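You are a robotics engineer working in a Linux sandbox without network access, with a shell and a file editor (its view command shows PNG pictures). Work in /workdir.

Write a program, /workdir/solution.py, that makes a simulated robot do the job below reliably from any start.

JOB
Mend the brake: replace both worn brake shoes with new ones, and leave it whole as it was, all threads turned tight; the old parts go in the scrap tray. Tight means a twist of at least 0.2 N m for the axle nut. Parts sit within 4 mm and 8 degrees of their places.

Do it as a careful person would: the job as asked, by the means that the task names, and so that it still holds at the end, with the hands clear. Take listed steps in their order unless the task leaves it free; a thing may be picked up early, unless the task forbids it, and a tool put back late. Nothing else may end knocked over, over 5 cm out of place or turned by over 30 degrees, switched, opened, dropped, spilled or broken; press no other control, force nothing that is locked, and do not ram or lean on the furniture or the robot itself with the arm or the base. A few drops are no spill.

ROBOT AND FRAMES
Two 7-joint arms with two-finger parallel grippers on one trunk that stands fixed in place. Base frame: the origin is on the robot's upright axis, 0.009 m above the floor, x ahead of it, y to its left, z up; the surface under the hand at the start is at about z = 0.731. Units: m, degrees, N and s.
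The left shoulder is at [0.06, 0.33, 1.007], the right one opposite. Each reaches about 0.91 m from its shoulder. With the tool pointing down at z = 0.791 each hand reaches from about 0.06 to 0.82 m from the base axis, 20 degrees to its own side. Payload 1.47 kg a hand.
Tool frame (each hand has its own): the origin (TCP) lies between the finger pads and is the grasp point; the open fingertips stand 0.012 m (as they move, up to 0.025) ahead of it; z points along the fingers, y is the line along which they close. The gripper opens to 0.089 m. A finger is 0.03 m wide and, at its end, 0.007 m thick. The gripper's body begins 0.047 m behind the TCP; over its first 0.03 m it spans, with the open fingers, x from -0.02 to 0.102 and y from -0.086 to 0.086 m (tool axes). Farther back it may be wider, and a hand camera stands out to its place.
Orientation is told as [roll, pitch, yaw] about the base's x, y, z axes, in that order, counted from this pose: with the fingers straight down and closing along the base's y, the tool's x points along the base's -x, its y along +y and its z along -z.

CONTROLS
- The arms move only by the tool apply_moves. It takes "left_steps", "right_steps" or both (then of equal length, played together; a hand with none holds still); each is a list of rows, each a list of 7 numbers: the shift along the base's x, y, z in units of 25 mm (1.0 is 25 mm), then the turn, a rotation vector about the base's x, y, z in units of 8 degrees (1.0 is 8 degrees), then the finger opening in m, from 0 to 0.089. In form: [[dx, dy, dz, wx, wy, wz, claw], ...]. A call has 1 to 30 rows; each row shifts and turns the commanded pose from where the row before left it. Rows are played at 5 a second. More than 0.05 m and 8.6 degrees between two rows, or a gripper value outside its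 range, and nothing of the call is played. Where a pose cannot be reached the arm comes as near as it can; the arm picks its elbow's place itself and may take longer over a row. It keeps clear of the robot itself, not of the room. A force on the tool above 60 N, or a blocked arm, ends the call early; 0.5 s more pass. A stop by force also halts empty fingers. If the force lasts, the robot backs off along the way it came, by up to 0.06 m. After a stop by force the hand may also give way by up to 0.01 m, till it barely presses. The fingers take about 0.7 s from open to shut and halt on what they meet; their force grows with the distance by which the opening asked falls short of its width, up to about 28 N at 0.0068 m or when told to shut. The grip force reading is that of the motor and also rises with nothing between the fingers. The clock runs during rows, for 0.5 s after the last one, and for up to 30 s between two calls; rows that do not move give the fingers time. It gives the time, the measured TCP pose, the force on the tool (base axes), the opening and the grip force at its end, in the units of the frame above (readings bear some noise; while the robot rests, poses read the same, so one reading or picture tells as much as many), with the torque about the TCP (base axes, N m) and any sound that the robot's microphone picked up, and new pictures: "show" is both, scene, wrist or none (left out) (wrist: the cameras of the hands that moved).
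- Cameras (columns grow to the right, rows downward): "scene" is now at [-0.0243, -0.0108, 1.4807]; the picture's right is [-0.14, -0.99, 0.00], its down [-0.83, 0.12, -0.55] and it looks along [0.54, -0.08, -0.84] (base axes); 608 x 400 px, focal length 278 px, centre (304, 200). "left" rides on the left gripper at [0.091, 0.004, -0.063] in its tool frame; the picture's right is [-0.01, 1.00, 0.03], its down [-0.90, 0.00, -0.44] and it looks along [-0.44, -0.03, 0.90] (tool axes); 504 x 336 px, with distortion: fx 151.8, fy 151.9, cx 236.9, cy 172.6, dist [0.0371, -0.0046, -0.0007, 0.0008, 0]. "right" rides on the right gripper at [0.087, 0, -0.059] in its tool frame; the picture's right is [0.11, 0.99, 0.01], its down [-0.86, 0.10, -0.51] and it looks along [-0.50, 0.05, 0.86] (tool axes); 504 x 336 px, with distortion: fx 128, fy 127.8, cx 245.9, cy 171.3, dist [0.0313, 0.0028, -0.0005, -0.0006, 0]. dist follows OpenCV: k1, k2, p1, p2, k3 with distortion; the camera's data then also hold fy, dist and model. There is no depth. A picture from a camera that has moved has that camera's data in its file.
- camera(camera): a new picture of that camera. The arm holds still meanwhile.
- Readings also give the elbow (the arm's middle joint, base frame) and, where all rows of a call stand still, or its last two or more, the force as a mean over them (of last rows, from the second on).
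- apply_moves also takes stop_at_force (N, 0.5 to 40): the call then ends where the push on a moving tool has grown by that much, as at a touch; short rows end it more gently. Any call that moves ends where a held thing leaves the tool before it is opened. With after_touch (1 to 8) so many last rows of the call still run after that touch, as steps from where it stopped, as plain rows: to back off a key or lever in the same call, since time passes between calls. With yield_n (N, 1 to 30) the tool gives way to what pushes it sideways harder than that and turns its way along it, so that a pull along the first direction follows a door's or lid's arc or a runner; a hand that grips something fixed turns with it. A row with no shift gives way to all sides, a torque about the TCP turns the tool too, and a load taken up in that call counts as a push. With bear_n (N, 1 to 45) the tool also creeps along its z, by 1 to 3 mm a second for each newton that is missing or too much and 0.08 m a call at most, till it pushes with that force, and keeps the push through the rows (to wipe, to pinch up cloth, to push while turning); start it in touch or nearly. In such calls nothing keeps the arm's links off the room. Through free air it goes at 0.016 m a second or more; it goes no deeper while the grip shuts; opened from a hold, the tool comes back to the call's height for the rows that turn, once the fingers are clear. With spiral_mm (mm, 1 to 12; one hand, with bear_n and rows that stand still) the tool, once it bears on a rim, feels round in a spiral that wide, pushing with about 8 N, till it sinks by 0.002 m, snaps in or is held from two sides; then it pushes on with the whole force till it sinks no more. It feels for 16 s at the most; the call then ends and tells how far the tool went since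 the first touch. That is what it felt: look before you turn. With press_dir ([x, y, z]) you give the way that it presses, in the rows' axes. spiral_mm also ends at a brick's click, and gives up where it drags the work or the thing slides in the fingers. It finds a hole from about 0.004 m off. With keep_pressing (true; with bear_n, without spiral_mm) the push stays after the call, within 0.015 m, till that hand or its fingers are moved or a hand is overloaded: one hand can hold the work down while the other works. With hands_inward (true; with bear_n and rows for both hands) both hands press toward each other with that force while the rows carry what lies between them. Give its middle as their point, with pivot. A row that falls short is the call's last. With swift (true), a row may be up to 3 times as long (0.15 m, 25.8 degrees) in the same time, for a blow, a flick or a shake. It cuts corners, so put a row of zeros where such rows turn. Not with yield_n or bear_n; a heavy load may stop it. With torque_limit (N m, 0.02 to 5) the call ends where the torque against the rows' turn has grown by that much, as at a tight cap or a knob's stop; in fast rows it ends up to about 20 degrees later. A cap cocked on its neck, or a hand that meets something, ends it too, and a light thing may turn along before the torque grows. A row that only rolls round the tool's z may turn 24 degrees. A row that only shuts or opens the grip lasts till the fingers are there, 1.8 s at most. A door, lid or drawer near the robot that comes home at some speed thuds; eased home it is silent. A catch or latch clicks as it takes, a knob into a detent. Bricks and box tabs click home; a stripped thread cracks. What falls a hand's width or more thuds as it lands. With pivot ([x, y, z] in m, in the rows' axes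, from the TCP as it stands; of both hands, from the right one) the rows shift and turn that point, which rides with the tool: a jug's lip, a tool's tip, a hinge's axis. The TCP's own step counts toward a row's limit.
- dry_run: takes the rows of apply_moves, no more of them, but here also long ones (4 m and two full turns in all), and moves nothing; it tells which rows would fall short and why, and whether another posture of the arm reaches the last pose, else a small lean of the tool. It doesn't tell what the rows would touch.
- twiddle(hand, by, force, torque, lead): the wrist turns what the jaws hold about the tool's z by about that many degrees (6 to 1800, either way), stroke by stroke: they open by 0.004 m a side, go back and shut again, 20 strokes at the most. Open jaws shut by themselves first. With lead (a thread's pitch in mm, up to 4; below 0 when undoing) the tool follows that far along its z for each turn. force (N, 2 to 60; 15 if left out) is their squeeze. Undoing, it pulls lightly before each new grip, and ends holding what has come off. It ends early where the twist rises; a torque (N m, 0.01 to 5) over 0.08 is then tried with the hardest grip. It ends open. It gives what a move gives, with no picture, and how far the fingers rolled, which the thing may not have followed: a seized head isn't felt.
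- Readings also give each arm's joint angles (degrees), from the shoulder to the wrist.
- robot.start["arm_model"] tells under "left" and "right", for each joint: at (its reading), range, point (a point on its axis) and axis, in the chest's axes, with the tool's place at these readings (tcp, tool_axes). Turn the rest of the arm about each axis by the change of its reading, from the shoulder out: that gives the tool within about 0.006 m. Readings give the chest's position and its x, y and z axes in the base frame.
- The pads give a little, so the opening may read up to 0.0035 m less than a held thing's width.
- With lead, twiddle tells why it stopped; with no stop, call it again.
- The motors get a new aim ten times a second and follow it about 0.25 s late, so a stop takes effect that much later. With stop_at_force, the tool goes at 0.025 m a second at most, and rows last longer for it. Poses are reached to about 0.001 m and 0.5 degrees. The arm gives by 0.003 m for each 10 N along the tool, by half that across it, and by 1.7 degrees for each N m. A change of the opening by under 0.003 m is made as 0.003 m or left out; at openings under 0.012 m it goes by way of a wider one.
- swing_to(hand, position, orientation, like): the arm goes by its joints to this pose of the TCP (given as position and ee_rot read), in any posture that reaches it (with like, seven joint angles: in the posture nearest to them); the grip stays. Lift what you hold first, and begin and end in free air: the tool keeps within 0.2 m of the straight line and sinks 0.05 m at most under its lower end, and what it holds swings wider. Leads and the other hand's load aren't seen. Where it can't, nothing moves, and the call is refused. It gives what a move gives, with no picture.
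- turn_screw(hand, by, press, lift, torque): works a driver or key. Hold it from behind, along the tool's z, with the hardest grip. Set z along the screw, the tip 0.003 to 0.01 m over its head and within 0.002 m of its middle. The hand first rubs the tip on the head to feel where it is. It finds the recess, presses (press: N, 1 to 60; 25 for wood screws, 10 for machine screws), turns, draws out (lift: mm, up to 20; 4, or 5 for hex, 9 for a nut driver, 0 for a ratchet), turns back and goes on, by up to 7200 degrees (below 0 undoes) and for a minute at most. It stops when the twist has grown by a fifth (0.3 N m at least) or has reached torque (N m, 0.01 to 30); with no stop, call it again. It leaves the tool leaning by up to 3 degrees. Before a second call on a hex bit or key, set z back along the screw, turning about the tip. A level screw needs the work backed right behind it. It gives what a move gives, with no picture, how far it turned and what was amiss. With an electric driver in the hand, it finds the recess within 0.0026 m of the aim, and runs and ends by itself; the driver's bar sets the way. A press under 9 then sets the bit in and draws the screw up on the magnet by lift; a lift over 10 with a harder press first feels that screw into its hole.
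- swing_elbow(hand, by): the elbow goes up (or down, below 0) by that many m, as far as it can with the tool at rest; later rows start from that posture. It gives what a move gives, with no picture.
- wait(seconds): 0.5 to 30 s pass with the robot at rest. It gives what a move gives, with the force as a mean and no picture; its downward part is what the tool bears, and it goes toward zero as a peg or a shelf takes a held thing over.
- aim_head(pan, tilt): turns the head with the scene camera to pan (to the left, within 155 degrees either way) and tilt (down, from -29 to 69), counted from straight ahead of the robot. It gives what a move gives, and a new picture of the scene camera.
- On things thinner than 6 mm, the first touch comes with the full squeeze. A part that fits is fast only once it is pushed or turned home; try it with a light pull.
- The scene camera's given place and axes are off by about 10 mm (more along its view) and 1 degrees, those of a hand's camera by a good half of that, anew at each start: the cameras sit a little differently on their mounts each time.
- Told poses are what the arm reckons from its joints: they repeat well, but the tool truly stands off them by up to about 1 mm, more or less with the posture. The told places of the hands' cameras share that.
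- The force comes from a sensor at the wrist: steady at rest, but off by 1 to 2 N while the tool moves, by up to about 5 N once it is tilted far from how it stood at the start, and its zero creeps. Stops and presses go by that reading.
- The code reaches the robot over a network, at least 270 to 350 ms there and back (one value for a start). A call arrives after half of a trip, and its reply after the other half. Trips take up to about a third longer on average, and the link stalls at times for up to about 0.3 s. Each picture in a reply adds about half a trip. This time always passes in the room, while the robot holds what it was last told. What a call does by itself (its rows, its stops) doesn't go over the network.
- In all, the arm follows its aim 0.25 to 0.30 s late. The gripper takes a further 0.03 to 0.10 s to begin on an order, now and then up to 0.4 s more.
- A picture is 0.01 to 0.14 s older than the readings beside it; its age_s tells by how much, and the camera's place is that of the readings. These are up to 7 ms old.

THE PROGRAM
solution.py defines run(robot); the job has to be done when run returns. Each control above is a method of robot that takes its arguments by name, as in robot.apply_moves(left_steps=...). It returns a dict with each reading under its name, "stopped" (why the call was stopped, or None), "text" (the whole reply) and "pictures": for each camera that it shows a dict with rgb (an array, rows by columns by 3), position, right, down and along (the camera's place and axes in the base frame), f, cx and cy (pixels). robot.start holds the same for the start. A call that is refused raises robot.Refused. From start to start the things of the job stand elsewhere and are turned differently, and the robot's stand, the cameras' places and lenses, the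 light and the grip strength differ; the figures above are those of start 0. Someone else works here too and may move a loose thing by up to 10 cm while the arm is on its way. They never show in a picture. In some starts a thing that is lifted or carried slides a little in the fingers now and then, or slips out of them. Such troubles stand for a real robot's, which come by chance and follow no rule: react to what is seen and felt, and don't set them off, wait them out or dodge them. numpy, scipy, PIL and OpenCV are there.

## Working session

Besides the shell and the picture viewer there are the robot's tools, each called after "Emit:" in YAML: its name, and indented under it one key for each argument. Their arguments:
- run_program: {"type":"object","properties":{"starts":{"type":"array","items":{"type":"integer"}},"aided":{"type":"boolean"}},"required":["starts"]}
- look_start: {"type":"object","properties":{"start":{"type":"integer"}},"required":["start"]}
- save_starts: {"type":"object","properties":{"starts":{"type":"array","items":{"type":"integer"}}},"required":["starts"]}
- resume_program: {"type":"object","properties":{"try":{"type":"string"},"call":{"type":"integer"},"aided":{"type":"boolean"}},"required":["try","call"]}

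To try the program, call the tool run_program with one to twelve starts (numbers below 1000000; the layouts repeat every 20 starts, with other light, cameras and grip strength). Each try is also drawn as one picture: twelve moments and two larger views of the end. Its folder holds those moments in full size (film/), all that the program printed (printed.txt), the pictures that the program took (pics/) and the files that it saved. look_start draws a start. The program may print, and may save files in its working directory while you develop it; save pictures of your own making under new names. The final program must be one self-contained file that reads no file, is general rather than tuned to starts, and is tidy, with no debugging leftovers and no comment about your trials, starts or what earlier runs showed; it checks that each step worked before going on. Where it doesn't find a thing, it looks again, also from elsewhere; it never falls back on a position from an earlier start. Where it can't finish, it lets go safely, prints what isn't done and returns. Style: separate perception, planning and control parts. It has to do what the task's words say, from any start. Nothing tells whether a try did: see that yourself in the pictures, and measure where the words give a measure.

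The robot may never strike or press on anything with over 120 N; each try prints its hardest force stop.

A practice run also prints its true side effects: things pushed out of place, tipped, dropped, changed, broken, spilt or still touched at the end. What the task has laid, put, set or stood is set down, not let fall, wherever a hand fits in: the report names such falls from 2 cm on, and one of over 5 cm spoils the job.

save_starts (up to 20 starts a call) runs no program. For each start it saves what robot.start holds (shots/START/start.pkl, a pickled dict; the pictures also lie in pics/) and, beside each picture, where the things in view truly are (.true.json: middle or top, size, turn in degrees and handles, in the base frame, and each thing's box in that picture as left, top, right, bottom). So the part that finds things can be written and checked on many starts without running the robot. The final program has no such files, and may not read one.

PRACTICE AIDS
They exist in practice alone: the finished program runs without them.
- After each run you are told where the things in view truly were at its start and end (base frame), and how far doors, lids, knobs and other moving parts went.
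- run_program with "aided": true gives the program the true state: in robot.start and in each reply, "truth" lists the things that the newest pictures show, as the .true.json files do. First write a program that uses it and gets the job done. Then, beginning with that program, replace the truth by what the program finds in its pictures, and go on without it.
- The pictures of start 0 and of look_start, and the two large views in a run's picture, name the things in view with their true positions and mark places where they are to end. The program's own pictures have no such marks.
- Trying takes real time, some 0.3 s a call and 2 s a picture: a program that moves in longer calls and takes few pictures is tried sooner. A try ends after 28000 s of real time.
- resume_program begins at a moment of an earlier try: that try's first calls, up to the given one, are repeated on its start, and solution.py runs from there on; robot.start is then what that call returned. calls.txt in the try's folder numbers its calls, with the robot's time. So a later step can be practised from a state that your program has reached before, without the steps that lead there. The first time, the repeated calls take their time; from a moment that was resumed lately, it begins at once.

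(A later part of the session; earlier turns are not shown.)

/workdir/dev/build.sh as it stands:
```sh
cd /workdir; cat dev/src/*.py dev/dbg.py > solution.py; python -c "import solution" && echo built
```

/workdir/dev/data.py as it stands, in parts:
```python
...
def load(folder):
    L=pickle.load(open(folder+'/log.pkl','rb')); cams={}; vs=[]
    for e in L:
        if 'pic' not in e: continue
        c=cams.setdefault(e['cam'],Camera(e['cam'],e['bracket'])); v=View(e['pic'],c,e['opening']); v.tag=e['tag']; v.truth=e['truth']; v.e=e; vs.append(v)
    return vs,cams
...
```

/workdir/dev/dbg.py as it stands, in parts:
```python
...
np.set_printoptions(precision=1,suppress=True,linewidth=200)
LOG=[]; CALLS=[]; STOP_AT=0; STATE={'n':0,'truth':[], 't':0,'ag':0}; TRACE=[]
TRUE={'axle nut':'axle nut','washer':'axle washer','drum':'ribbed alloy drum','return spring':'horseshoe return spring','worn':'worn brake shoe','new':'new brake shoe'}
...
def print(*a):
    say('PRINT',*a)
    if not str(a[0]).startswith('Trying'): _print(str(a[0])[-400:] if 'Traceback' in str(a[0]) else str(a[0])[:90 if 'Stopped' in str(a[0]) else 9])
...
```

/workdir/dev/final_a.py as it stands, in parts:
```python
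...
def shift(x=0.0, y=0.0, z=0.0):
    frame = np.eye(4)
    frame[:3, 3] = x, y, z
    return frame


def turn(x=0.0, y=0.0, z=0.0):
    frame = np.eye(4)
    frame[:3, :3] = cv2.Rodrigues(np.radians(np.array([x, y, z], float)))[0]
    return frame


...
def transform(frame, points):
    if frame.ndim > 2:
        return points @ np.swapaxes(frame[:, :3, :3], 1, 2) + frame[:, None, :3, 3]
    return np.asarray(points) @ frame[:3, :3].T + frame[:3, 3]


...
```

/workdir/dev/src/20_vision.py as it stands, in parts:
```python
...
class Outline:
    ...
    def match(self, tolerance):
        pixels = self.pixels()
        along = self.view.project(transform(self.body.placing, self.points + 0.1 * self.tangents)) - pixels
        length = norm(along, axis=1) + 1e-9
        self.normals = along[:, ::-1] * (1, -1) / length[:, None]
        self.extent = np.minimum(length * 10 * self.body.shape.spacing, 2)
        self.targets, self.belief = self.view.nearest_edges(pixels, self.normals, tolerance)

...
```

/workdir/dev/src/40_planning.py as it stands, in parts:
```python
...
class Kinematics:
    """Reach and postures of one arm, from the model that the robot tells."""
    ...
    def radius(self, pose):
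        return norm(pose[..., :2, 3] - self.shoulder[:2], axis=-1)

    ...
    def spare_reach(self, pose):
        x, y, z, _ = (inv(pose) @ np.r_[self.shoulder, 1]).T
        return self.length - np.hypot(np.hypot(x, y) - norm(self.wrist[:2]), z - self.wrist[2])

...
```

View /workdir/dev/m.png

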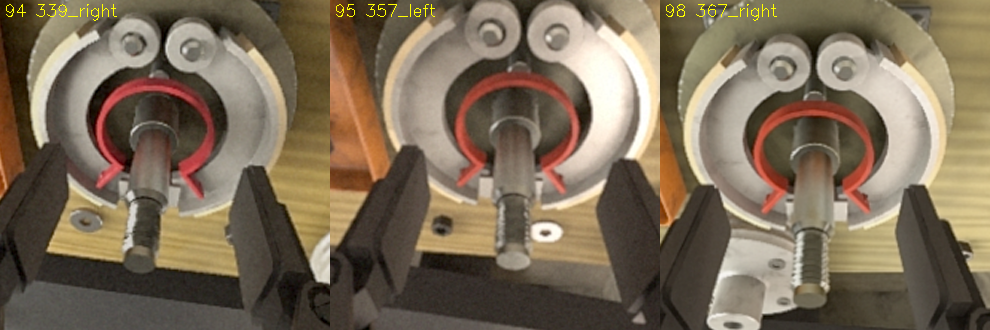

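Emit:
run_program:
  starts: [105,106,107,108,109,110,111,112,113,114,115,116]
  aided: false

```text
start 105: the program ran to its end; ended at 1257 s after 386 calls; force stops 0; side effects: none; picture: runs/041_start105/film.png
truly, at the start (base frame, m): new brake shoe middle [0.481, -0.27, 0.745], turned 139.0 degrees; new brake shoe middle [0.462, -0.156, 0.745], turned -95.0 degrees; ribbed alloy drum middle [0.48, -0.046, 0.796], turned -99.0 degrees; axle washer middle [0.48, -0.046, 0.827], turned -99.0 degrees; axle nut middle [0.48, -0.046, 0.836], turned -124.0 degrees; scrap top [0.498, 0.154, 0.737], turned -107.0 degrees; scrap tray middle [0.498, 0.154, 0.747], turned -107.0 degrees; cylinder barrel middle [0.358, -0.43, 0.772], turned -64.0 degrees; cylinder head middle [0.502, -0.444, 0.756], turned -85.0 degrees; dowel pin middle [0.321, -0.524, 0.758], turned -99.0 degrees; head washer middle [0.271, -0.517, 0.765], turned -99.0 degrees
truly, at the end (base frame, m): ribbed alloy drum middle [0.48, -0.045, 0.796], turned -99.0 degrees; axle washer middle [0.48, -0.046, 0.827], turned -67.0 degrees; axle nut middle [0.48, -0.046, 0.835], turned 158.0 degrees; worn brake shoe middle [0.482, 0.107, 0.749], turned -112.0 degrees; worn brake shoe middle [0.514, 0.203, 0.749], turned 78.0 degrees; scrap top [0.498, 0.154, 0.737], turned -107.0 degrees; head washer middle [0.271, -0.517, 0.765], turned -99.0 degrees; cylinder barrel middle [0.358, -0.43, 0.772], turned -64.0 degrees; head washer middle [0.264, -0.564, 0.765], turned -99.0 degrees; spark plug middle [0.306, -0.619, 0.776], turned -99.0 degrees; head washer middle [0.257, -0.612, 0.765], turned -99.0 degrees; cylinder head middle [0.502, -0.444, 0.756], turned -85.0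 degrees; reed valve middle [0.292, -0.714, 0.756], turned -99.0 degrees
The brake has its new shoes and is closed tight; the worn shoes lie in the scrap tray.

start 106: the program ran to its end; ended at 1212 s after 388 calls; force stops 0; side effects: none; picture: runs/041_start106/film.png
truly, at the start (base frame, m): new brake shoe middle [0.547, -0.081, 0.761], turned 25.0 degrees; new brake shoe middle [0.429, 0.016, 0.761], turned -70.0 degrees; ribbed alloy drum middle [0.498, 0.147, 0.814], turned -79.0 degrees; axle washer middle [0.498, 0.147, 0.846], turned -79.0 degrees; axle nut middle [0.498, 0.147, 0.856], turned 37.0 degrees; scrap top [0.468, 0.346, 0.753], turned -94.0 degrees; scrap tray middle [0.468, 0.346, 0.763], turned -94.0 degrees; cylinder barrel middle [0.472, -0.208, 0.788], turned -62.0 degrees
truly, at the end (base frame, m): ribbed alloy drum middle [0.498, 0.147, 0.814], turned -79.0 degrees; axle washer middle [0.499, 0.148, 0.846], turned -49.0 degrees; axle nut middle [0.498, 0.147, 0.854], turned -118.0 degrees; worn brake shoe middle [0.465, 0.294, 0.765], turned 89.0 degrees; worn brake shoe middle [0.472, 0.395, 0.765], turned 85.0 degrees; scrap top [0.468, 0.346, 0.753], turned -94.0 degrees; head washer middle [0.481, -0.461, 0.781], turned -79.0 degrees; head washer middle [0.472, -0.414, 0.781], turned -79.0 degrees; head washer middle [0.462, -0.367, 0.781], turned -79.0 degrees; spark plug middle [0.53, -0.451, 0.792], turned -79.0 degrees; scrap tray middle [0.468, 0.346, 0.763], turned -94.0 degrees; reed valve middle [0.549, -0.545, 0.771], turned -79.0 degrees
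The brake has its new shoes and is closed tight; the worn shoes lie in the scrap tray.

start 107: the program ran to its end; ended at 1151 s after 382 calls; force stops 0; side effects: none; picture: runs/041_start107/film.png
truly, at the start (base frame, m): new brake shoe middle [0.592, -0.2, 0.743], turned -106.0 degrees; new brake shoe middle [0.467, -0.095, 0.743], turned -89.0 degrees; ribbed alloy drum middle [0.564, 0.056, 0.796], turned -103.0 degrees; axle washer middle [0.564, 0.056, 0.829], turned -103.0 degrees; axle nut middle [0.564, 0.056, 0.84], turned 119.0 degrees; scrap top [0.586, 0.255, 0.735], turned -91.0 degrees; cylinder barrel middle [0.372, -0.247, 0.769], turned -56.0 degrees; scrap tray middle [0.586, 0.255, 0.746], turned -91.0 degrees; head washer middle [0.323, -0.399, 0.763], turned -103.0 degrees; dowel pin middle [0.372, -0.41, 0.755], turned -103.0 degrees
truly, at the end (base frame, m): ribbed alloy drum middle [0.564, 0.057, 0.796], turned -103.0 degrees; axle washer middle [0.564, 0.056, 0.829], turned -13.0 degrees; axle nut middle [0.564, 0.056, 0.837], turned -158.0 degrees; worn brake shoe middle [0.589, 0.295, 0.747], turned 95.0 degrees; worn brake shoe middle [0.584, 0.204, 0.747], turned 91.0 degrees; scrap top [0.586, 0.255, 0.735], turned -91.0 degrees; head washer middle [0.302, -0.493, 0.763], turned -103.0 degrees; spark plug middle [0.351, -0.504, 0.774], turned -103.0 degrees; head washer middle [0.312, -0.446, 0.763], turned -103.0 degrees; head washer middle [0.323, -0.399, 0.763], turned -103.0 degrees; reed valve middle [0.33, -0.598, 0.753], turned -103.0 degrees; cylinder barrel middle [0.372, -0.247, 0.769], turned -56.0 degrees; cylinder head middle [0.536, -0.383, 0.753], turned -97.0 degrees
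The brake has its new shoes and is closed tight; the worn shoes lie in the scrap tray.

start 108: the program ran to its end; ended at 1360 s after 461 calls; force stops 0; side effects: none; picture: runs/041_start108/film.png
truly, at the start (base frame, m): new brake shoe middle [0.641, -0.199, 0.756], turned -83.0 degrees; new brake shoe middle [0.659, -0.059, 0.756], turned -93.0 degrees; ribbed alloy drum middle [0.655, 0.073, 0.81], turned -75.0 degrees; axle washer middle [0.655, 0.073, 0.844], turned -75.0 degrees; axle nut middle [0.655, 0.073, 0.855], turned -110.0 degrees; scrap top [0.612, 0.273, 0.748], turned -63.0 degrees; cylinder barrel middle [0.63, -0.344, 0.781], turned -71.0 degrees
truly, at the end (base frame, m): ribbed alloy drum middle [0.655, 0.074, 0.81], turned -75.0 degrees; axle washer middle [0.655, 0.073, 0.844], turned -76.0 degrees; axle nut middle [0.655, 0.073, 0.852], turned 79.0 degrees; worn brake shoe middle [0.594, 0.31, 0.76], turned 121.0 degrees; worn brake shoe middle [0.628, 0.235, 0.76], turned 118.0 degrees; scrap top [0.612, 0.273, 0.748], turned -63.0 degrees
The brake has its new shoes and is closed tight; the worn shoes lie in the scrap tray.

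start 109: the program ran to its end; ended at 175 s after 81 calls; force stops 0; side effects: none; picture: runs/041_start109/film.png
truly, at the start (base frame, m): new brake shoe middle [0.532, -0.266, 0.748], turned 76.0 degrees; new brake shoe middle [0.31, -0.119, 0.748], turned -65.0 degrees; ribbed alloy drum middle [0.401, -0.002, 0.8], turned -91.0 degrees; axle washer middle [0.401, -0.002, 0.833], turned -91.0 degrees; axle nut middle [0.401, -0.002, 0.842], turned 44.0 degrees; scrap top [0.396, 0.218, 0.741], turned -91.0 degrees; cylinder barrel middle [0.275, -0.378, 0.777], turned -71.0 degrees; scrap tray middle [0.396, 0.218, 0.75], turned -91.0 degrees; cylinder head middle [0.512, -0.424, 0.759], turned -66.0 degrees; dowel pin middle [0.31, -0.498, 0.761], turned -91.0 degrees; head washer middle [0.26, -0.497, 0.769], turned -91.0 degrees
truly, at the end (base frame, m): new brake shoe middle [0.532, -0.266, 0.748], turned 76.0 degrees; new brake shoe middle [0.31, -0.119, 0.748], turned -65.0 degrees; ribbed alloy drum middle [0.401, -0.002, 0.8], turned -91.0 degrees; axle washer middle [0.401, -0.002, 0.833], turned -91.0 degrees; axle nut middle [0.401, -0.002, 0.842], turned 44.0 degrees; scrap top [0.396, 0.218, 0.741], turned -91.0 degrees; head washer middle [0.26, -0.497, 0.769], turned -91.0 degrees; head washer middle [0.259, -0.545, 0.769], turned -91.0 degrees; cylinder barrel middle [0.275, -0.378, 0.777], turned -71.0 degrees; spark plug middle [0.309, -0.594, 0.78], turned -91.0 degrees; head washer middle [0.259, -0.593, 0.769], turned -91.0 degrees; reed valve middle [0.308, -0.69, 0.759], turned -91.0 degrees; cylinder head middle [0.512, -0.424, 0.759], turned -66.0 degrees
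Stopped: the right arm did not get where it was sent. Not done: find the brake, the new shoes and the scrap tray; take off the nut; take off the washer; take off the drum; take off the spring; scrap the left shoe; scrap the right shoe; fit the right shoe; fit the left shoe; fit the spring; fit the drum; fit the washer; fit and tighten the nut; see that both worn shoes lie in the tray.

start 110: the program ran to its end; ended at 1288 s after 420 calls; force stops 0; side effects: none; picture: runs/041_start110/film.png
truly, at the start (base frame, m): new brake shoe middle [0.676, -0.208, 0.742], turned 10.0 degrees; new brake shoe middle [0.585, -0.107, 0.742], turned -64.0 degrees; ribbed alloy drum middle [0.609, 0.016, 0.796], turned -75.0 degrees; axle washer middle [0.609, 0.016, 0.829], turned -75.0 degrees; axle nut middle [0.609, 0.016, 0.84], turned -84.0 degrees; scrap top [0.568, 0.218, 0.735], turned -73.0 degrees; scrap tray middle [0.568, 0.218, 0.745], turned -73.0 degrees; cylinder barrel middle [0.581, -0.359, 0.77], turned -108.0 degrees
truly, at the end (base frame, m): ribbed alloy drum middle [0.609, 0.016, 0.796], turned -75.0 degrees; axle washer middle [0.609, 0.015, 0.829], turned 44.0 degrees; axle nut middle [0.609, 0.016, 0.837], turned 95.0 degrees; worn brake shoe middle [0.582, 0.17, 0.747], turned -74.0 degrees; worn brake shoe middle [0.553, 0.267, 0.747], turned 102.0 degrees; scrap top [0.568, 0.218, 0.735], turned -73.0 degrees
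The brake has its new shoes and is closed tight; the worn shoes lie in the scrap tray.

start 111: the program ran to its end; ended at 1277 s after 401 calls; force stops 0; side effects: none; picture: runs/041_start111/film.png
truly, at the start (base frame, m): new brake shoe middle [0.514, -0.4, 0.761], turned 108.0 degrees; new brake shoe middle [0.441, -0.276, 0.761], turned -74.0 degrees; ribbed alloy drum middle [0.512, -0.137, 0.815], turned -102.0 degrees; axle washer middle [0.512, -0.137, 0.848], turned -102.0 degrees; axle nut middle [0.512, -0.137, 0.858], turned -146.0 degrees; scrap top [0.567, 0.062, 0.753], turned -103.0 degrees; scrap tray middle [0.567, 0.062, 0.763], turned -103.0 degrees; cylinder barrel middle [0.309, -0.497, 0.788], turned -117.0 degrees
truly, at the end (base frame, m): ribbed alloy drum middle [0.513, -0.138, 0.815], turned -101.0 degrees; axle washer middle [0.513, -0.138, 0.848], turned -23.0 degrees; axle nut middle [0.512, -0.137, 0.856], turned 156.0 degrees; worn brake shoe middle [0.59, 0.011, 0.765], turned 80.0 degrees; worn brake shoe middle [0.578, 0.111, 0.765], turned 76.0 degrees; scrap top [0.567, 0.062, 0.753], turned -103.0 degrees; cylinder barrel middle [0.309, -0.497, 0.788], turned -117.0 degrees; head washer middle [0.277, -0.596, 0.78], turned -102.0 degrees; head washer middle [0.267, -0.643, 0.78], turned -102.0 degrees; head washer middle [0.257, -0.69, 0.78], turned -102.0 degrees; spark plug middle [0.306, -0.7, 0.792], turned -102.0 degrees; cylinder head middle [0.535, -0.517, 0.771], turned -55.0 degrees; reed valve middle [0.287, -0.794, 0.771], turned -102.0 degrees
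The brake has its new shoes and is closed tight; the worn shoes lie in the scrap tray.

start 112: the program ran to its end; ended at 1288 s after 400 calls; force stops 0; side effects: none; picture: runs/041_start112/film.png
truly, at the start (base frame, m): new brake shoe middle [0.527, -0.206, 0.742], turned -107.0 degrees; new brake shoe middle [0.505, -0.109, 0.742], turned -81.0 degrees; ribbed alloy drum middle [0.449, 0.025, 0.794], turned -87.0 degrees; axle washer middle [0.449, 0.025, 0.826], turned -87.0 degrees; axle nut middle [0.449, 0.025, 0.837], turned -82.0 degrees; scrap top [0.434, 0.235, 0.735], turned -78.0 degrees; scrap tray middle [0.434, 0.235, 0.746], turned -78.0 degrees; cylinder barrel middle [0.356, -0.363, 0.769], turned -76.0 degrees
truly, at the end (base frame, m): ribbed alloy drum middle [0.45, 0.025, 0.794], turned -87.0 degrees; axle washer middle [0.449, 0.025, 0.826], turned 3.0 degrees; axle nut middle [0.449, 0.025, 0.834], turned -72.0 degrees; worn brake shoe middle [0.425, 0.285, 0.746], turned 97.0 degrees; worn brake shoe middle [0.446, 0.187, 0.746], turned -74.0 degrees; scrap top [0.434, 0.235, 0.735], turned -78.0 degrees; head washer middle [0.341, -0.479, 0.762], turned -87.0 degrees; head washer middle [0.344, -0.527, 0.762], turned -87.0 degrees; head washer middle [0.347, -0.575, 0.762], turned -87.0 degrees; spark plug middle [0.397, -0.572, 0.773], turned -87.0 degrees; cylinder barrel middle [0.356, -0.363, 0.769], turned -76.0 degrees; reed valve middle [0.402, -0.668, 0.753], turned -87.0 degrees
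truly, parts that move: light switch rocker turns from -7 (shut) to 7 (open) degrees: 7 at the start, 7 to 7 on the way, 7 at the end
The brake has its new shoes and is closed tight; the worn shoes lie in the scrap tray.

start 113: the program ran to its end; ended at 1252 s after 401 calls; force stops 0; side effects: none; picture: runs/041_start113/film.png
truly, at the start (base frame, m): new brake shoe middle [0.438, -0.237, 0.754], turned 64.0 degrees; new brake shoe middle [0.605, -0.101, 0.754], turned -75.0 degrees; ribbed alloy drum middle [0.538, -0.002, 0.805], turned -82.0 degrees; axle washer middle [0.538, -0.002, 0.836], turned -82.0 degrees; axle nut middle [0.538, -0.002, 0.845], turned -98.0 degrees; scrap top [0.517, 0.199, 0.746], turned -73.0 degrees; cylinder barrel middle [0.529, -0.363, 0.785], turned -112.0 degrees; scrap tray middle [0.517, 0.199, 0.756], turned -73.0 degrees; head washer middle [0.472, -0.513, 0.774], turned -82.0 degrees
truly, at the end (base frame, m): ribbed alloy drum middle [0.538, -0.002, 0.805], turned -82.0 degrees; axle washer middle [0.538, -0.002, 0.836], turned -82.0 degrees; axle nut middle [0.538, -0.002, 0.843], turned 120.0 degrees; worn brake shoe middle [0.501, 0.248, 0.758], turned -79.0 degrees; worn brake shoe middle [0.53, 0.151, 0.758], turned 108.0 degrees; scrap top [0.517, 0.199, 0.746], turned -73.0 degrees; head washer middle [0.472, -0.513, 0.774], turned -82.0 degrees; head washer middle [0.478, -0.561, 0.774], turned -82.0 degrees; head washer middle [0.485, -0.608, 0.774], turned -82.0 degrees; dowel pin middle [0.521, -0.506, 0.767], turned -82.0 degrees; dowel pin middle [0.528, -0.554, 0.767], turned -82.0 degrees; cylinder barrel middle [0.529, -0.363, 0.785], turned -112.0 degrees;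 spark plug middle [0.534, -0.602, 0.785], turned -82.0 degrees
The brake has its new shoes and is closed tight; the worn shoes lie in the scrap tray.

start 114: the program ran to its end; ended at 1290 s after 390 calls; force stops 0; side effects: none; picture: runs/041_start114/film.png
truly, at the start (base frame, m): new brake shoe middle [0.48, -0.248, 0.754], turned -90.0 degrees; new brake shoe middle [0.425, -0.14, 0.754], turned -68.0 degrees; ribbed alloy drum middle [0.452, 0.007, 0.809], turned -89.0 degrees; axle washer middle [0.452, 0.007, 0.842], turned -89.0 degrees; axle nut middle [0.452, 0.007, 0.852], turned -3.0 degrees; scrap top [0.441, 0.219, 0.746], turned -92.0 degrees; scrap tray middle [0.441, 0.219, 0.756], turned -92.0 degrees; brake leaflet middle [0.761, 0.072, 0.885], turned -94.0 degrees; cylinder barrel middle [0.328, -0.385, 0.782], turned -85.0 degrees
truly, at the end (base frame, m): ribbed alloy drum middle [0.452, 0.007, 0.809], turned -90.0 degrees; axle washer middle [0.452, 0.007, 0.842], turned 1.0 degrees; axle nut middle [0.452, 0.007, 0.85], turned -121.0 degrees; worn brake shoe middle [0.442, 0.26, 0.758], turned 92.0 degrees; worn brake shoe middle [0.438, 0.169, 0.758], turned 88.0 degrees; scrap top [0.441, 0.219, 0.746], turned -92.0 degrees; head washer middle [0.323, -0.492, 0.774], turned -89.0 degrees; head washer middle [0.324, -0.54, 0.774], turned -89.0 degrees; cylinder barrel middle [0.328, -0.385, 0.782], turned -85.0 degrees; head washer middle [0.325, -0.588, 0.774], turned -89.0 degrees; spark plug middle [0.375, -0.588, 0.785], turned -89.0 degrees; reed valve middle [0.377, -0.684, 0.764], turned -89.0 degrees; cylinder head middle [0.484, -0.404, 0.764], turned -104.0 degrees
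The brake has its new shoes and is closed tight; the worn shoes lie in the scrap tray.

start 115: the program ran to its end; ended at 1149 s after 389 calls; force stops 0; side effects: none; picture: runs/041_start115/film.png
truly, at the start (base frame, m): new brake shoe middle [0.643, -0.228, 0.757], turned -69.0 degrees; new brake shoe middle [0.593, -0.114, 0.757], turned -72.0 degrees; ribbed alloy drum middle [0.581, 0.011, 0.811], turned -79.0 degrees; axle washer middle [0.581, 0.011, 0.845], turned -79.0 degrees; axle nut middle [0.581, 0.011, 0.855], turned -137.0 degrees; scrap top [0.537, 0.211, 0.749], turned -80.0 degrees; scrap tray middle [0.537, 0.211, 0.758], turned -80.0 degrees
truly, at the end (base frame, m): ribbed alloy drum middle [0.581, 0.01, 0.811], turned -79.0 degrees; axle washer middle [0.581, 0.01, 0.845], turned -79.0 degrees; axle nut middle [0.581, 0.011, 0.852], turned -41.0 degrees; worn brake shoe middle [0.529, 0.259, 0.761], turned -77.0 degrees; worn brake shoe middle [0.545, 0.161, 0.761], turned 97.0 degrees; scrap top [0.537, 0.211, 0.749], turned -80.0 degrees; head washer middle [0.539, -0.503, 0.777], turned -79.0 degrees; head washer middle [0.548, -0.55, 0.777], turned -79.0 degrees; head washer middle [0.557, -0.598, 0.777], turned -79.0 degrees; cylinder barrel middle [0.554, -0.34, 0.786], turned -38.0 degrees; dowel pin middle [0.588, -0.494, 0.769], turned -79.0 degrees; dowel pin middle [0.597, -0.541, 0.769], turned -79.0 degrees
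The brake has its new shoes and is closed tight; the worn shoes lie in the scrap tray.

start 116: the program ran to its end; ended at 1236 s after 411 calls; force stops 0; side effects: none; picture: runs/041_start116/film.png
truly, at the start (base frame, m): new brake shoe middle [0.589, -0.192, 0.759], turned 100.0 degrees; new brake shoe middle [0.631, -0.068, 0.759], turned -67.0 degrees; ribbed alloy drum middle [0.559, 0.043, 0.81], turned -75.0 degrees; axle washer middle [0.559, 0.043, 0.842], turned -75.0 degrees; axle nut middle [0.559, 0.043, 0.851], turned -53.0 degrees; scrap top [0.511, 0.245, 0.752], turned -72.0 degrees; scrap tray middle [0.511, 0.245, 0.763], turned -72.0 degrees; cylinder barrel middle [0.552, -0.333, 0.789], turned -93.0 degrees; head washer middle [0.553, -0.472, 0.779], turned -75.0 degrees
truly, at the end (base frame, m): ribbed alloy drum middle [0.56, 0.043, 0.81], turned -76.0 degrees; axle washer middle [0.559, 0.043, 0.842], turned -16.0 degrees; axle nut middle [0.559, 0.043, 0.849], turned 3.0 degrees; worn brake shoe middle [0.528, 0.199, 0.763], turned 108.0 degrees; worn brake shoe middle [0.496, 0.283, 0.763], turned 102.0 degrees; scrap top [0.511, 0.245, 0.752], turned -72.0 degrees; head washer middle [0.577, -0.565, 0.779], turned -75.0 degrees; cylinder barrel middle [0.552, -0.333, 0.789], turned -93.0 degrees
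The brake has its new shoes and is closed tight; the worn shoes lie in the scrap tray.
```

```bash
cd /workdir/runs/041_start109; cat calls.txt | tr '\n' ';'; ls pics/*.png | tr '\n' ' '; cd /workdir; bash dev/build.sh; sed -i 's/STOP_AT=0;/STOP_AT=100;/' solution.py; grep -n "STOP_AT=" solution.py | head -2
```

```text
1 2.9 s swing_to;2 6.4 s swing_to;3 7.9 s aim_head;4 11.7 s swing_to;5 12.9 s apply_moves;6 13.3 s camera;7 15.2 s swing_to;8 15.6 s camera;9 18.6 s swing_to;10 20.7 s swing_to;11 22.2 s apply_moves;12 22.5 s camera;13 25.6 s swing_to;14 27.1 s apply_moves;15 27.5 s camera;16 30.6 s swing_to;17 32.2 s apply_moves;18 32.6 s camera;19 35.7 s swing_to;20 37.3 s apply_moves;21 37.6 s camera;22 52.4 s swing_to;23 55.5 s swing_to;24 57.6 s swing_to;25 59.0 s apply_moves;26 59.4 s camera;27 61.5 s apply_moves;28 63.8 s swing_to;29 65.5 s aim_head;30 69.5 s swing_to;31 71.3 s apply_moves;32 71.8 s camera;33 73.7 s swing_to;34 74.1 s camera;35 77.2 s swing_to;36 79.3 s swing_to;37 80.9 s apply_moves;38 81.3 s camera;39 84.4 s swing_to;40 86.1 s apply_moves;41 86.5 s camera;42 89.6 s swing_to;43 91.1 s apply_moves;44 91.5 s camera;45 94.6 s swing_to;46 96.1 s apply_moves;47 96.5 s camera;48 110.3 s swing_to;49 113.3 s swing_to;50 115.6 s swing_to;51 116.0 s camera;52 117.9 s apply_moves;53 120.1 s swing_to;54 122.0 s aim_head;55 125.6 s swing_to;56 127.5 s apply_moves;57 127.9 s camera;58 129.8 s swing_to;59 130.2 s camera;60 133.2 s swing_to;61 135.4 s swing_to;62 136.9 s apply_moves;63 137.3 s camera;64 140.4 s swing_to;65 142.0 s apply_moves;66 142.3 s camera;67 145.4 s swing_to;68 146.9 s apply_moves;69 147.2 s camera;70 150.3 s swing_to;71 151.8 s apply_moves;72 152.1 s camera;73 164.5 s swing_to;74 167.6 s swing_to;75 169.7 s swing_to;76 170.1 s camera;77 172.2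 s apply_moves;78 174.5 s swing_to;pics/000_left.png pics/000_right.png pics/000_scene.png pics/004_scene.png pics/008_left.png pics/010_left.png pics/015_left.png pics/019_left.png pics/023_left.png pics/027_left.png pics/034_right.png pics/039_scene.png pics/043_left.png pics/045_left.png pics/050_left.png pics/054_left.png pics/058_left.png pics/062_left.png pics/067_right.png pics/072_scene.png pics/075_left.png pics/078_left.png pics/083_left.png pics/086_left.png pics/090_left.png pics/093_left.png pics/098_right.png built
2112:LOG=[]; CALLS=[]; STOP_AT=100; STATE={'n':0,'truth':[], 't':0,'ag':0}; TRACE=[]
```

View /workdir/runs/041_start109/film.png

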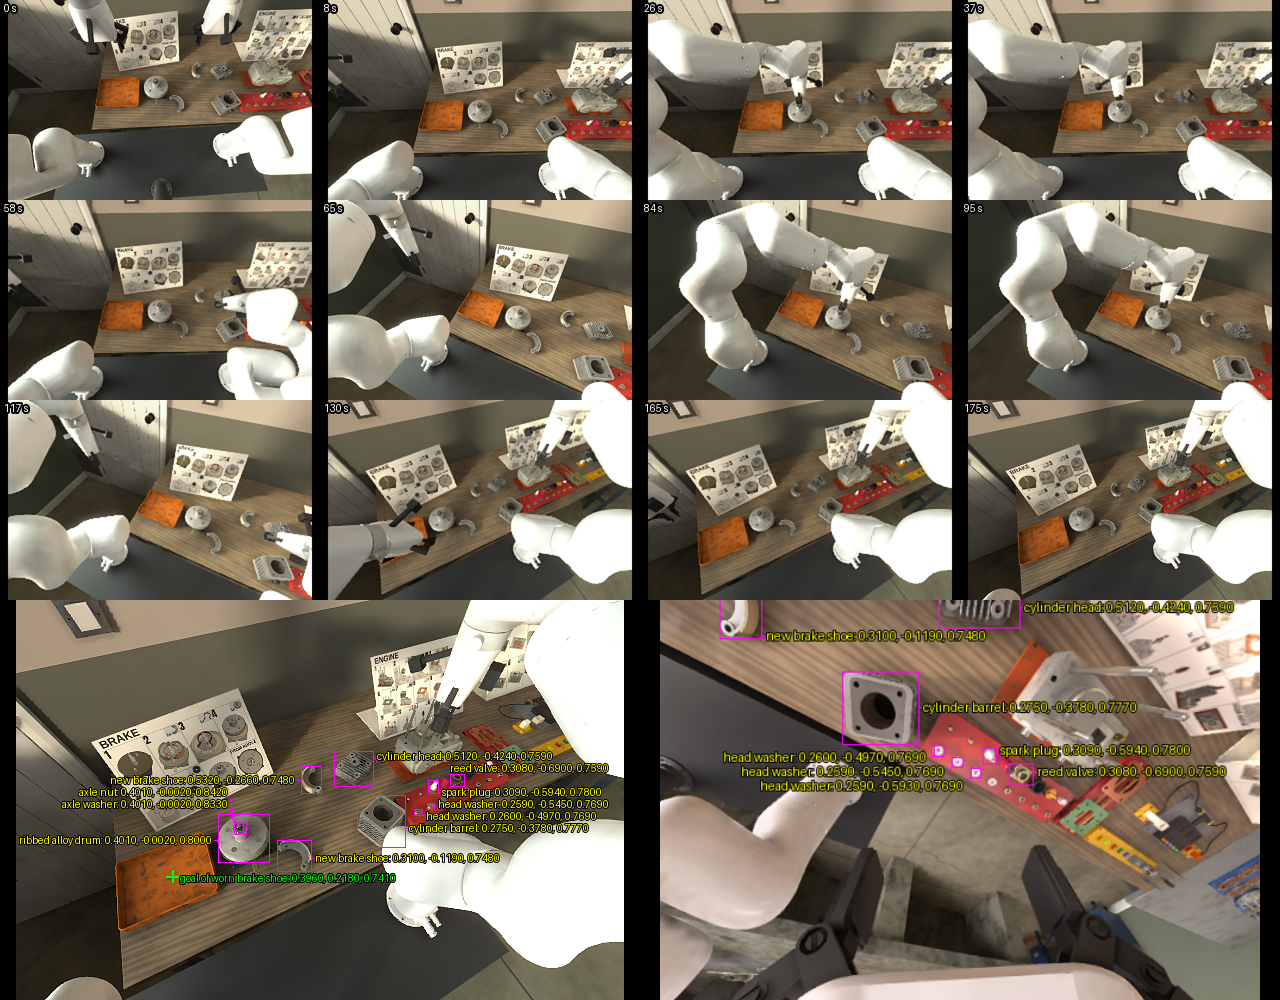

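Emit:
run_program:
  starts: [109]
  aided: true

```text
start 109: the program ran to its end; ended at 174 s after 81 calls; force stops 0; side effects: none; picture: runs/042_start109/film.png
truly, at the start (base frame, m): new brake shoe middle [0.532, -0.266, 0.748], turned 76.0 degrees; new brake shoe middle [0.31, -0.119, 0.748], turned -65.0 degrees; ribbed alloy drum middle [0.401, -0.002, 0.8], turned -91.0 degrees; axle washer middle [0.401, -0.002, 0.833], turned -91.0 degrees; axle nut middle [0.401, -0.002, 0.842], turned 44.0 degrees; scrap top [0.396, 0.218, 0.741], turned -91.0 degrees; cylinder barrel middle [0.275, -0.378, 0.777], turned -71.0 degrees; scrap tray middle [0.396, 0.218, 0.75], turned -91.0 degrees; cylinder head middle [0.512, -0.424, 0.759], turned -66.0 degrees; dowel pin middle [0.31, -0.498, 0.761], turned -91.0 degrees; head washer middle [0.26, -0.497, 0.769], turned -91.0 degrees
truly, at the end (base frame, m): new brake shoe middle [0.532, -0.266, 0.748], turned 76.0 degrees; new brake shoe middle [0.31, -0.119, 0.748], turned -65.0 degrees; ribbed alloy drum middle [0.401, -0.002, 0.8], turned -91.0 degrees; axle washer middle [0.401, -0.002, 0.833], turned -91.0 degrees; axle nut middle [0.401, -0.002, 0.842], turned 44.0 degrees; scrap top [0.396, 0.218, 0.741], turned -91.0 degrees; head washer middle [0.26, -0.497, 0.769], turned -91.0 degrees; head washer middle [0.259, -0.545, 0.769], turned -91.0 degrees; cylinder barrel middle [0.275, -0.378, 0.777], turned -71.0 degrees; spark plug middle [0.309, -0.594, 0.78], turned -91.0 degrees; head washer middle [0.259, -0.593, 0.769], turned -91.0 degrees; reed valve middle [0.308, -0.69, 0.759], turned -91.0 degrees; cylinder head middle [0.512, -0.424, 0.759], turned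 -66.0 degrees
[27 60s] SETBACK the right arm did not get where it was sent
[52 116s] SETBACK the right arm did not get where it was sent
[77 172s] SETBACK the right arm did not get where it was sent
Stopped: the right arm did not get where it was sent. Not done: find the brake, the new sh
```

```bash
cd /workdir/runs/042_start109; cat trace.txt | cut -c1-400 | head -8; head -22 moves.txt | cut -c1-460; echo; grep -h "REFUSED" /workdir/runs/03[0-9]_*/trace.txt | cut -c1-260 | head -30; grep -l "did not get" /workdir/runs/0*/trace.txt
```

```text
[26 58s]    REFUSED swing_to it found no way there; nothing moved {'position': [0.239, -0.164, 0.947], 'orientation': [0.0, 33.0, -136.263], 'like': [42.356, -94.631, -0.0, 184.758, 0.89, 56.884, -1.625]}
[27 60s] SETBACK the right arm did not get where it was sent
[51 114s]    REFUSED swing_to it found no way there; nothing moved {'position': [0.239, -0.164, 0.947], 'orientation': [0.0, 33.0, -136.25], 'like': [42.367, -94.703, -0.0, 184.792, 0.89, 56.923, -1.626]}
[52 116s] SETBACK the right arm did not get where it was sent
[76 170s]    REFUSED swing_to it found no way there; nothing moved {'position': [0.239, -0.164, 0.946], 'orientation': [0.0, 33.0, -136.284], 'like': [42.336, -94.648, -0.0, 184.809, 0.89, 56.85, -1.625]}
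[77 172s] SETBACK the right arm did not get where it was sent
[77 172s] PRINT Stopped: the right arm did not get where it was sent. Not done: find the brake, the new shoes and the scrap tray; take off the nut; take off the washer; take off the drum; take off the spring; scrap the left shoe; scrap the right shoe; fit the right shoe; fit the left shoe; fit the spring; fit the drum; fit the washer; fit and tighten the nut; see that both worn shoes lie in the tr
1 retire/travel/swing swing_to l rows 0 aim [ 300.1  489.9 1097. ] pos [ 300.4  490.3 1096.9] rot [-0.2, 0.0, 150.2] J [-34 -36   0 128   0  88 -64] F [-0.1, 0.0, -0.3] w 0.0888 | 
2 retire/travel/swing swing_to r rows 0 aim [ 300.3 -490.1 1097. ] pos [ 300.1 -490.4 1097.1] rot [-0.2, 0.0, -150.1] J [-34 -36   0 128   0  89 -64] F [0.2, 0.1, 0.0] w 0.0888 | 
4 send/travel/swing swing_to l rows 0 aim [ 289.4  231.3 1047.6] pos [ 289.3  231.  1047.9] rot [-0.3, 33.1, 158.1] J [ 24 -81   1 166  -1  62   3] F [-0.5, -0.5, 0.1] w 0.0888 | 
5 look_from/grip/_play apply_moves l rows 2 aim [ 289.4  231.3 1047.6] pos [ 289.5  231.7 1047.3] rot [0.0, 33.2, 158.4] J [ 24 -82   0 166  -1  62   3] F [-0.8, -0.2, 0.1] w 0.0888 | left joints allow a turn about the tool's z of: [260.0, -220.0]
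7 send/travel/swing swing_to l rows 0 aim [ 224.2   63.6 1047.5] pos [ 223.8   63.3 1047.1] rot [-0.2, 32.8, 122.8] J [ 58 -62   1 161   0  48   2] F [-0.2, -0.6, -0.4] w 0.0888 | 
9 send/travel/swing swing_to l rows 0 aim [312.4  23.  981.3] pos [313.   23.  980.7] rot [0.0, 16.5, 59.8] J [ 42 -17   0 134  19  61 -87] F [0.1, 0.5, -0.6] w 0.0888 | 
10 send/travel/swing swing_to l rows 0 aim [413.6   2.5 915. ] pos [414.1   2.6 914.8] rot [0.2, -0.1, -2.7] J [  43    6   -1  119    0   55 -140] F [-0.3, -0.2, -0.2] w 0.0888 | 
11 look_from/grip/_play apply_moves l rows 2 aim [413.6   2.5 915. ] pos [413.4   2.3 914.7] rot [0.0, 0.1, -2.7] J [  43    6   -1  119    0   55 -140] F [-0.1, 0.0, -0.2] w 0.07 | left joints allow a turn about the tool's z of: [30.0, -310.0]
13 send/travel/swing swing_to l rows 0 aim [413.6   2.5 915. ] pos [413.6   2.5 914.6] rot [0.1, 0.1, 90.6] J [ 45   6  -3 119   0  55 -47] F [0.1, 0.1, 0.0] w 0.07 | 
14 look_from/grip/_play apply_moves l rows 2 aim [413.6   2.5 915. ] pos [413.6   2.5 914.6] rot [0.1, 0.1, 90.5] J [ 45   6  -3 119   0  55 -47] F [0.2, 0.0, 0.0] w 0.05 | left joints allow a turn about the tool's z of: [130.0, -220.0]
16 send/travel/swing swing_to l rows 0 aim [413.6   2.5 915. ] pos [413.7   2.8 915.4] rot [0.2, 0.1, -176.3] J [ 48   5  -5 120   1  55  46] F [-0.1, 0.1, -0.2] w 0.05 | 
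17 look_from/grip/_play apply_moves l rows 2 aim [413.6   2.5 915. ] pos [413.7   2.8 915.4] rot [0.2, 0.1, -176.3] J [ 48   5  -5 120   1  55  46] F [0.0, 0.1, -0.1] w 0.0348 | left joints allow a turn about the tool's z of: [220.0, -130.0]
19 send/travel/swing swing_to l rows 0 aim [413.6   2.5 915. ] pos [414.    2.7 915.4] rot [-0.1, -0.1, -82.6] J [ 50   6  -8 119   1  55 139] F [-0.1, 0.0, -0.2] w 0.0348 | 
20 look_from/grip/_play apply_moves l rows 2 aim [413.6   2.5 915. ] pos [413.9   2.7 915.3] rot [-0.1, -0.1, -82.7] J [ 50   6  -8 119   1  55 139] F [0.2, 0.0, -0.1] w 0.018 | left joints allow a turn about the tool's z of: [310.0, -30.0]
22 retire/travel/swing swing_to l rows 0 aim [ 444.   299.3 1006. ] pos [ 443.7  299.3 1006. ] rot [0.2, 0.0, -146.4] J [  4 -18   0 128   0  69  38] F [0.0, 0.0, -0.1] w 0.018 | 
23 retire/travel/swing swing_to l rows 0 aim [ 300.1  489.9 1097. ] pos [ 300.   490.  1096.9] rot [0.1, -0.1, 149.9] J [-34 -36   0 128   0  89 -64] F [0.0, 0.2, -0.2] w 0.018 | 
24 send/travel/swing swing_to r rows 0 aim [ 332.3 -308.9  946.8] pos [ 332.6 -309.1  947. ] rot [0.0, 32.8, -174.9] J [ -7 -79  16 181  26  46 -17] F [0.1, 0.3, 0.2] w 0.0888 | 
25 look_from/grip/_play apply_moves r rows 2 aim [ 332.3 -308.9  946.8] pos [ 332.6 -309.1  947.2] rot [0.0, 32.8, -174.8] J [ -7 -79  16 181  26  46 -17] F [0.0, 0.2, 0.1] w 0.0888 | right joints allow a turn about the tool's z of: [50.0, -160.0]
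27 swing/move/_play apply_moves r rows 7 aim [ 239.2 -163.5  946.8] pos [ 314.5 -257.4  946.8] rot [-0.1, 33.1, -163.4] J [ -3 -86  24 181  37  54 -24] F [0.2, 0.3, 0.3] w 0.0888 | right hand out of reach, approached as far as the arm can: row 3 (row 3: the arm would meet the robot's body; short by 0.023 m and 5.0 degrees) right joints allow a turn about the tool's z of: [0.0, -150.0]
28 retire/travel/swing swing_to r rows 0 aim [ 300.3 -490.1 1097. ] pos [ 299.5 -491.1 1097.4] rot [-0.1, 0.4, -150.1] J [-34 -36   0 128   0  89 -64] F [-0.2, -0.6, 0.4] w 0.0888 | 
30 send/travel/swing swing_to l rows 0 aim [ 292.7  230.5 1047.6] pos [ 292.5  230.4 1047.6] rot [0.0, 33.2, 158.7] J [ 24 -81   1 166  -1  62   3] F [-0.5, -0.5, 0.4] w 0.018 | 
31 look_from/grip/_play apply_moves l rows 2 aim [ 292.7  230.5 1047.6] pos [ 292.6  230.6 1047.8] rot [0.1, 33.2, 158.7] J [ 24 -81   0 166  -1  62   3] F [-0.6, -0.2, 0.3] w 0.0888 | left joints allow a turn about the tool's z of: [240.0, -220.0]

[4 11s]    REFUSED swing_to it found no way there; nothing moved {'position': [0.34, 0.337, 0.936], 'orientation': [0.0, 33.0, -178.64], 'like': [-1.575, -74.322, -0.0, 182.818, 0.174, 38.508, -0.29]}
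[3 7s]    REFUSED swing_to it found no way there; nothing moved {'position': [0.31, 0.244, 0.936], 'orientation': [0.0, 33.0, 160.949], 'like': [19.0, -83.549, -0.0, 184.814, 0.019, 45.732, -0.044]}
[4 11s]    REFUSED swing_to it found no way there; nothing moved {'position': [0.339, 0.337, 0.936], 'orientation': [0.0, 33.0, -178.771], 'like': [-1.446, -74.841, -0.0, 182.938, 0.174, 38.908, -0.291]}
[455 1369s]    REFUSED swing_to it found no way there; nothing moved {'position': [0.297, 0.353, 0.92], 'orientation': [-0.083, 56.998, -168.43], 'like': [83.875, 44.182, -0.0, 76.149, -66.901, 60.232, 108.844]}
[3 7s]    REFUSED swing_to it found no way there; nothing moved {'position': [0.3, 0.25, 0.94], 'orientation': [0.0, 33.0, 160.986], 'like': [18.197, -90.456, -0.0, 185.233, 0.561, 52.219, -1.019]}
/workdir/runs/026_start13/trace.txt
/workdir/runs/033_start46/trace.txt
/workdir/runs/033_start47/trace.txt
/workdir/runs/042_start109/trace.txt
```

```bash
cd /workdir/dev; cat > v12.py <<'E'
exec(open('lib.py').read())
import re
st=pickle.load(open('/workdir/shots/9/start.pkl','rb'))
print(st['arm_model']['right']['range'])
K={s[0]:Kinematics(st,s) for s in ('left','right')}; k=K['r']; print(k.length,k.wrist,k.shoulder)
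rows=[]
for f in sorted(glob.glob('/workdir/runs/0[34]*/moves.txt')):
    for l in open(f):
        m=re.match(r'(\d+) (\S+) (\S+) (\w) rows \d+ aim \[(.*?)\] pos \[(.*?)\] rot \[(.*?)\] J \[(.*?)\]',l)
        if not m: continue
        J=np.array(m[8].split(),float)
        if J[3]<150 and 'robot' not in l.split('|')[1]: continue
        pos=np.array(m[6].split(),float)/1000; rot=eval(m[7])
        pose=shift(*pos)@turn(*Rotation.from_euler('xyz',rot,degrees=True).as_rotvec(degrees=True))@turn(y=180)
        k=K[m[4]]; w=transform(pose,(0,0,k.wrist[2]))-k.shoulder
        rows.append((J[3],J[1],k.length-k.spare_reach(pose),norm(w[:2]),w[2],k.radius(pose),np.degrees(np.arccos(-pose[2,2].clip(-1,1))),f.split('/')[3],m[1],m[2],l.split('|')[1][:150] if 'robot' in l.split('|')[1] else ''))
for lo in range(150,186,3):
    r=np.array([x[:7] for x in rows if lo<=x[0]<lo+3])
    if len(r): print(lo,len(r),'J2',r[:,1].min(),r[:,1].max(),'dist %.3f %.3f'%(r[:,2].min(),r[:,2].max()),'wr %.3f %.3f'%(r[:,3].min(),r[:,3].max()),'late',sum(int(x[8])>45 for x in rows if lo<=x[0]<lo+3))
for x in rows:
    if x[10] or x[0]>=172 and int(x[8])>45: print(np.array(x[:7]),*x[7:])
E
python v12.py | cut -c1-250 | head -60
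```

```text
[[-175.0, 175.0], [-116.0, 118.0], [-175.0, 175.0], [-3.0, 181.0], [-175.0, 175.0], [-95.0, 178.0], [-175.0, 175.0]]
0.6487202689983063 [ 0.06 -0.05 -0.25] [ 0.06 -0.33  1.01]
150 195 J2 -42.0 35.0 dist 0.226 0.295 wr 0.256 0.371 late 176
153 150 J2 -45.0 4.0 dist 0.206 0.280 wr 0.244 0.356 late 133
156 77 J2 -55.0 0.0 dist 0.227 0.266 wr 0.205 0.341 late 50
159 51 J2 -63.0 8.0 dist 0.192 0.250 wr 0.177 0.309 late 25
162 70 J2 -74.0 3.0 dist 0.175 0.235 wr 0.138 0.306 late 51
165 30 J2 -83.0 -28.0 dist 0.204 0.218 wr 0.110 0.263 late 11
168 50 J2 -70.0 -13.0 dist 0.101 0.204 wr 0.105 0.264 late 27
171 31 J2 -86.0 -41.0 dist 0.173 0.188 wr 0.112 0.224 late 0
174 20 J2 -87.0 -45.0 dist 0.159 0.172 wr 0.112 0.210 late 6
177 30 J2 -88.0 -54.0 dist 0.124 0.156 wr 0.144 0.188 late 2
180 32 J2 -112.0 -61.0 dist 0.110 0.142 wr 0.106 0.170 late 4
[174.   -47.     0.17   0.2    0.13   0.34  32.9 ] 031_start52 431 send/travel/swing 
[174.   -47.     0.17   0.21   0.13   0.34  32.8 ] 031_start52 432 look_from/grip/_play 
[174.   -46.     0.17   0.21   0.14   0.34  33.  ] 038_start72 383 send/travel/swing 
[174.   -46.     0.17   0.21   0.14   0.34  33.  ] 038_start72 384 look_from/grip/_play 
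[179.   -61.     0.15   0.17   0.14   0.31  33.1 ] 039_start89 384 send/travel/swing 
[178.   -60.     0.15   0.17   0.14   0.31  33.  ] 039_start89 385 look_from/grip/_play 
[174.   -47.     0.17   0.2    0.13   0.34  33.1 ] 039_start92 396 send/travel/swing 
[174.   -47.     0.17   0.2    0.13   0.34  33.  ] 039_start92 397 look_from/grip/_play 
[181.   -86.     0.12   0.13   0.15   0.26  33.1 ] 042_start109 27 swing/move/_play  right hand out of reach, approached as far as the arm can: row 3 (row 3: the arm would meet the robot's body; short by 0.023 m and 5.0 degrees) right
[181.   -80.     0.13   0.14   0.15   0.27  33.  ] 042_start109 50 send/travel/swing 
[181.   -86.     0.12   0.13   0.15   0.26  32.9 ] 042_start109 52 swing/move/_play  right hand out of reach, approached as far as the arm can: row 3 (row 3: the arm would meet the robot's body; short by 0.026 m and 6.0 degrees) right
[181.   -79.     0.13   0.14   0.15   0.27  32.8 ] 042_start109 75 send/travel/swing 
[181.   -86.     0.12   0.13   0.15   0.27  33.1 ] 042_start109 77 swing/move/_play  right hand out of reach, approached as far as the arm can: row 3 (row 3: the arm would meet the robot's body; short by 0.025 m and 5.0 degrees) right
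```

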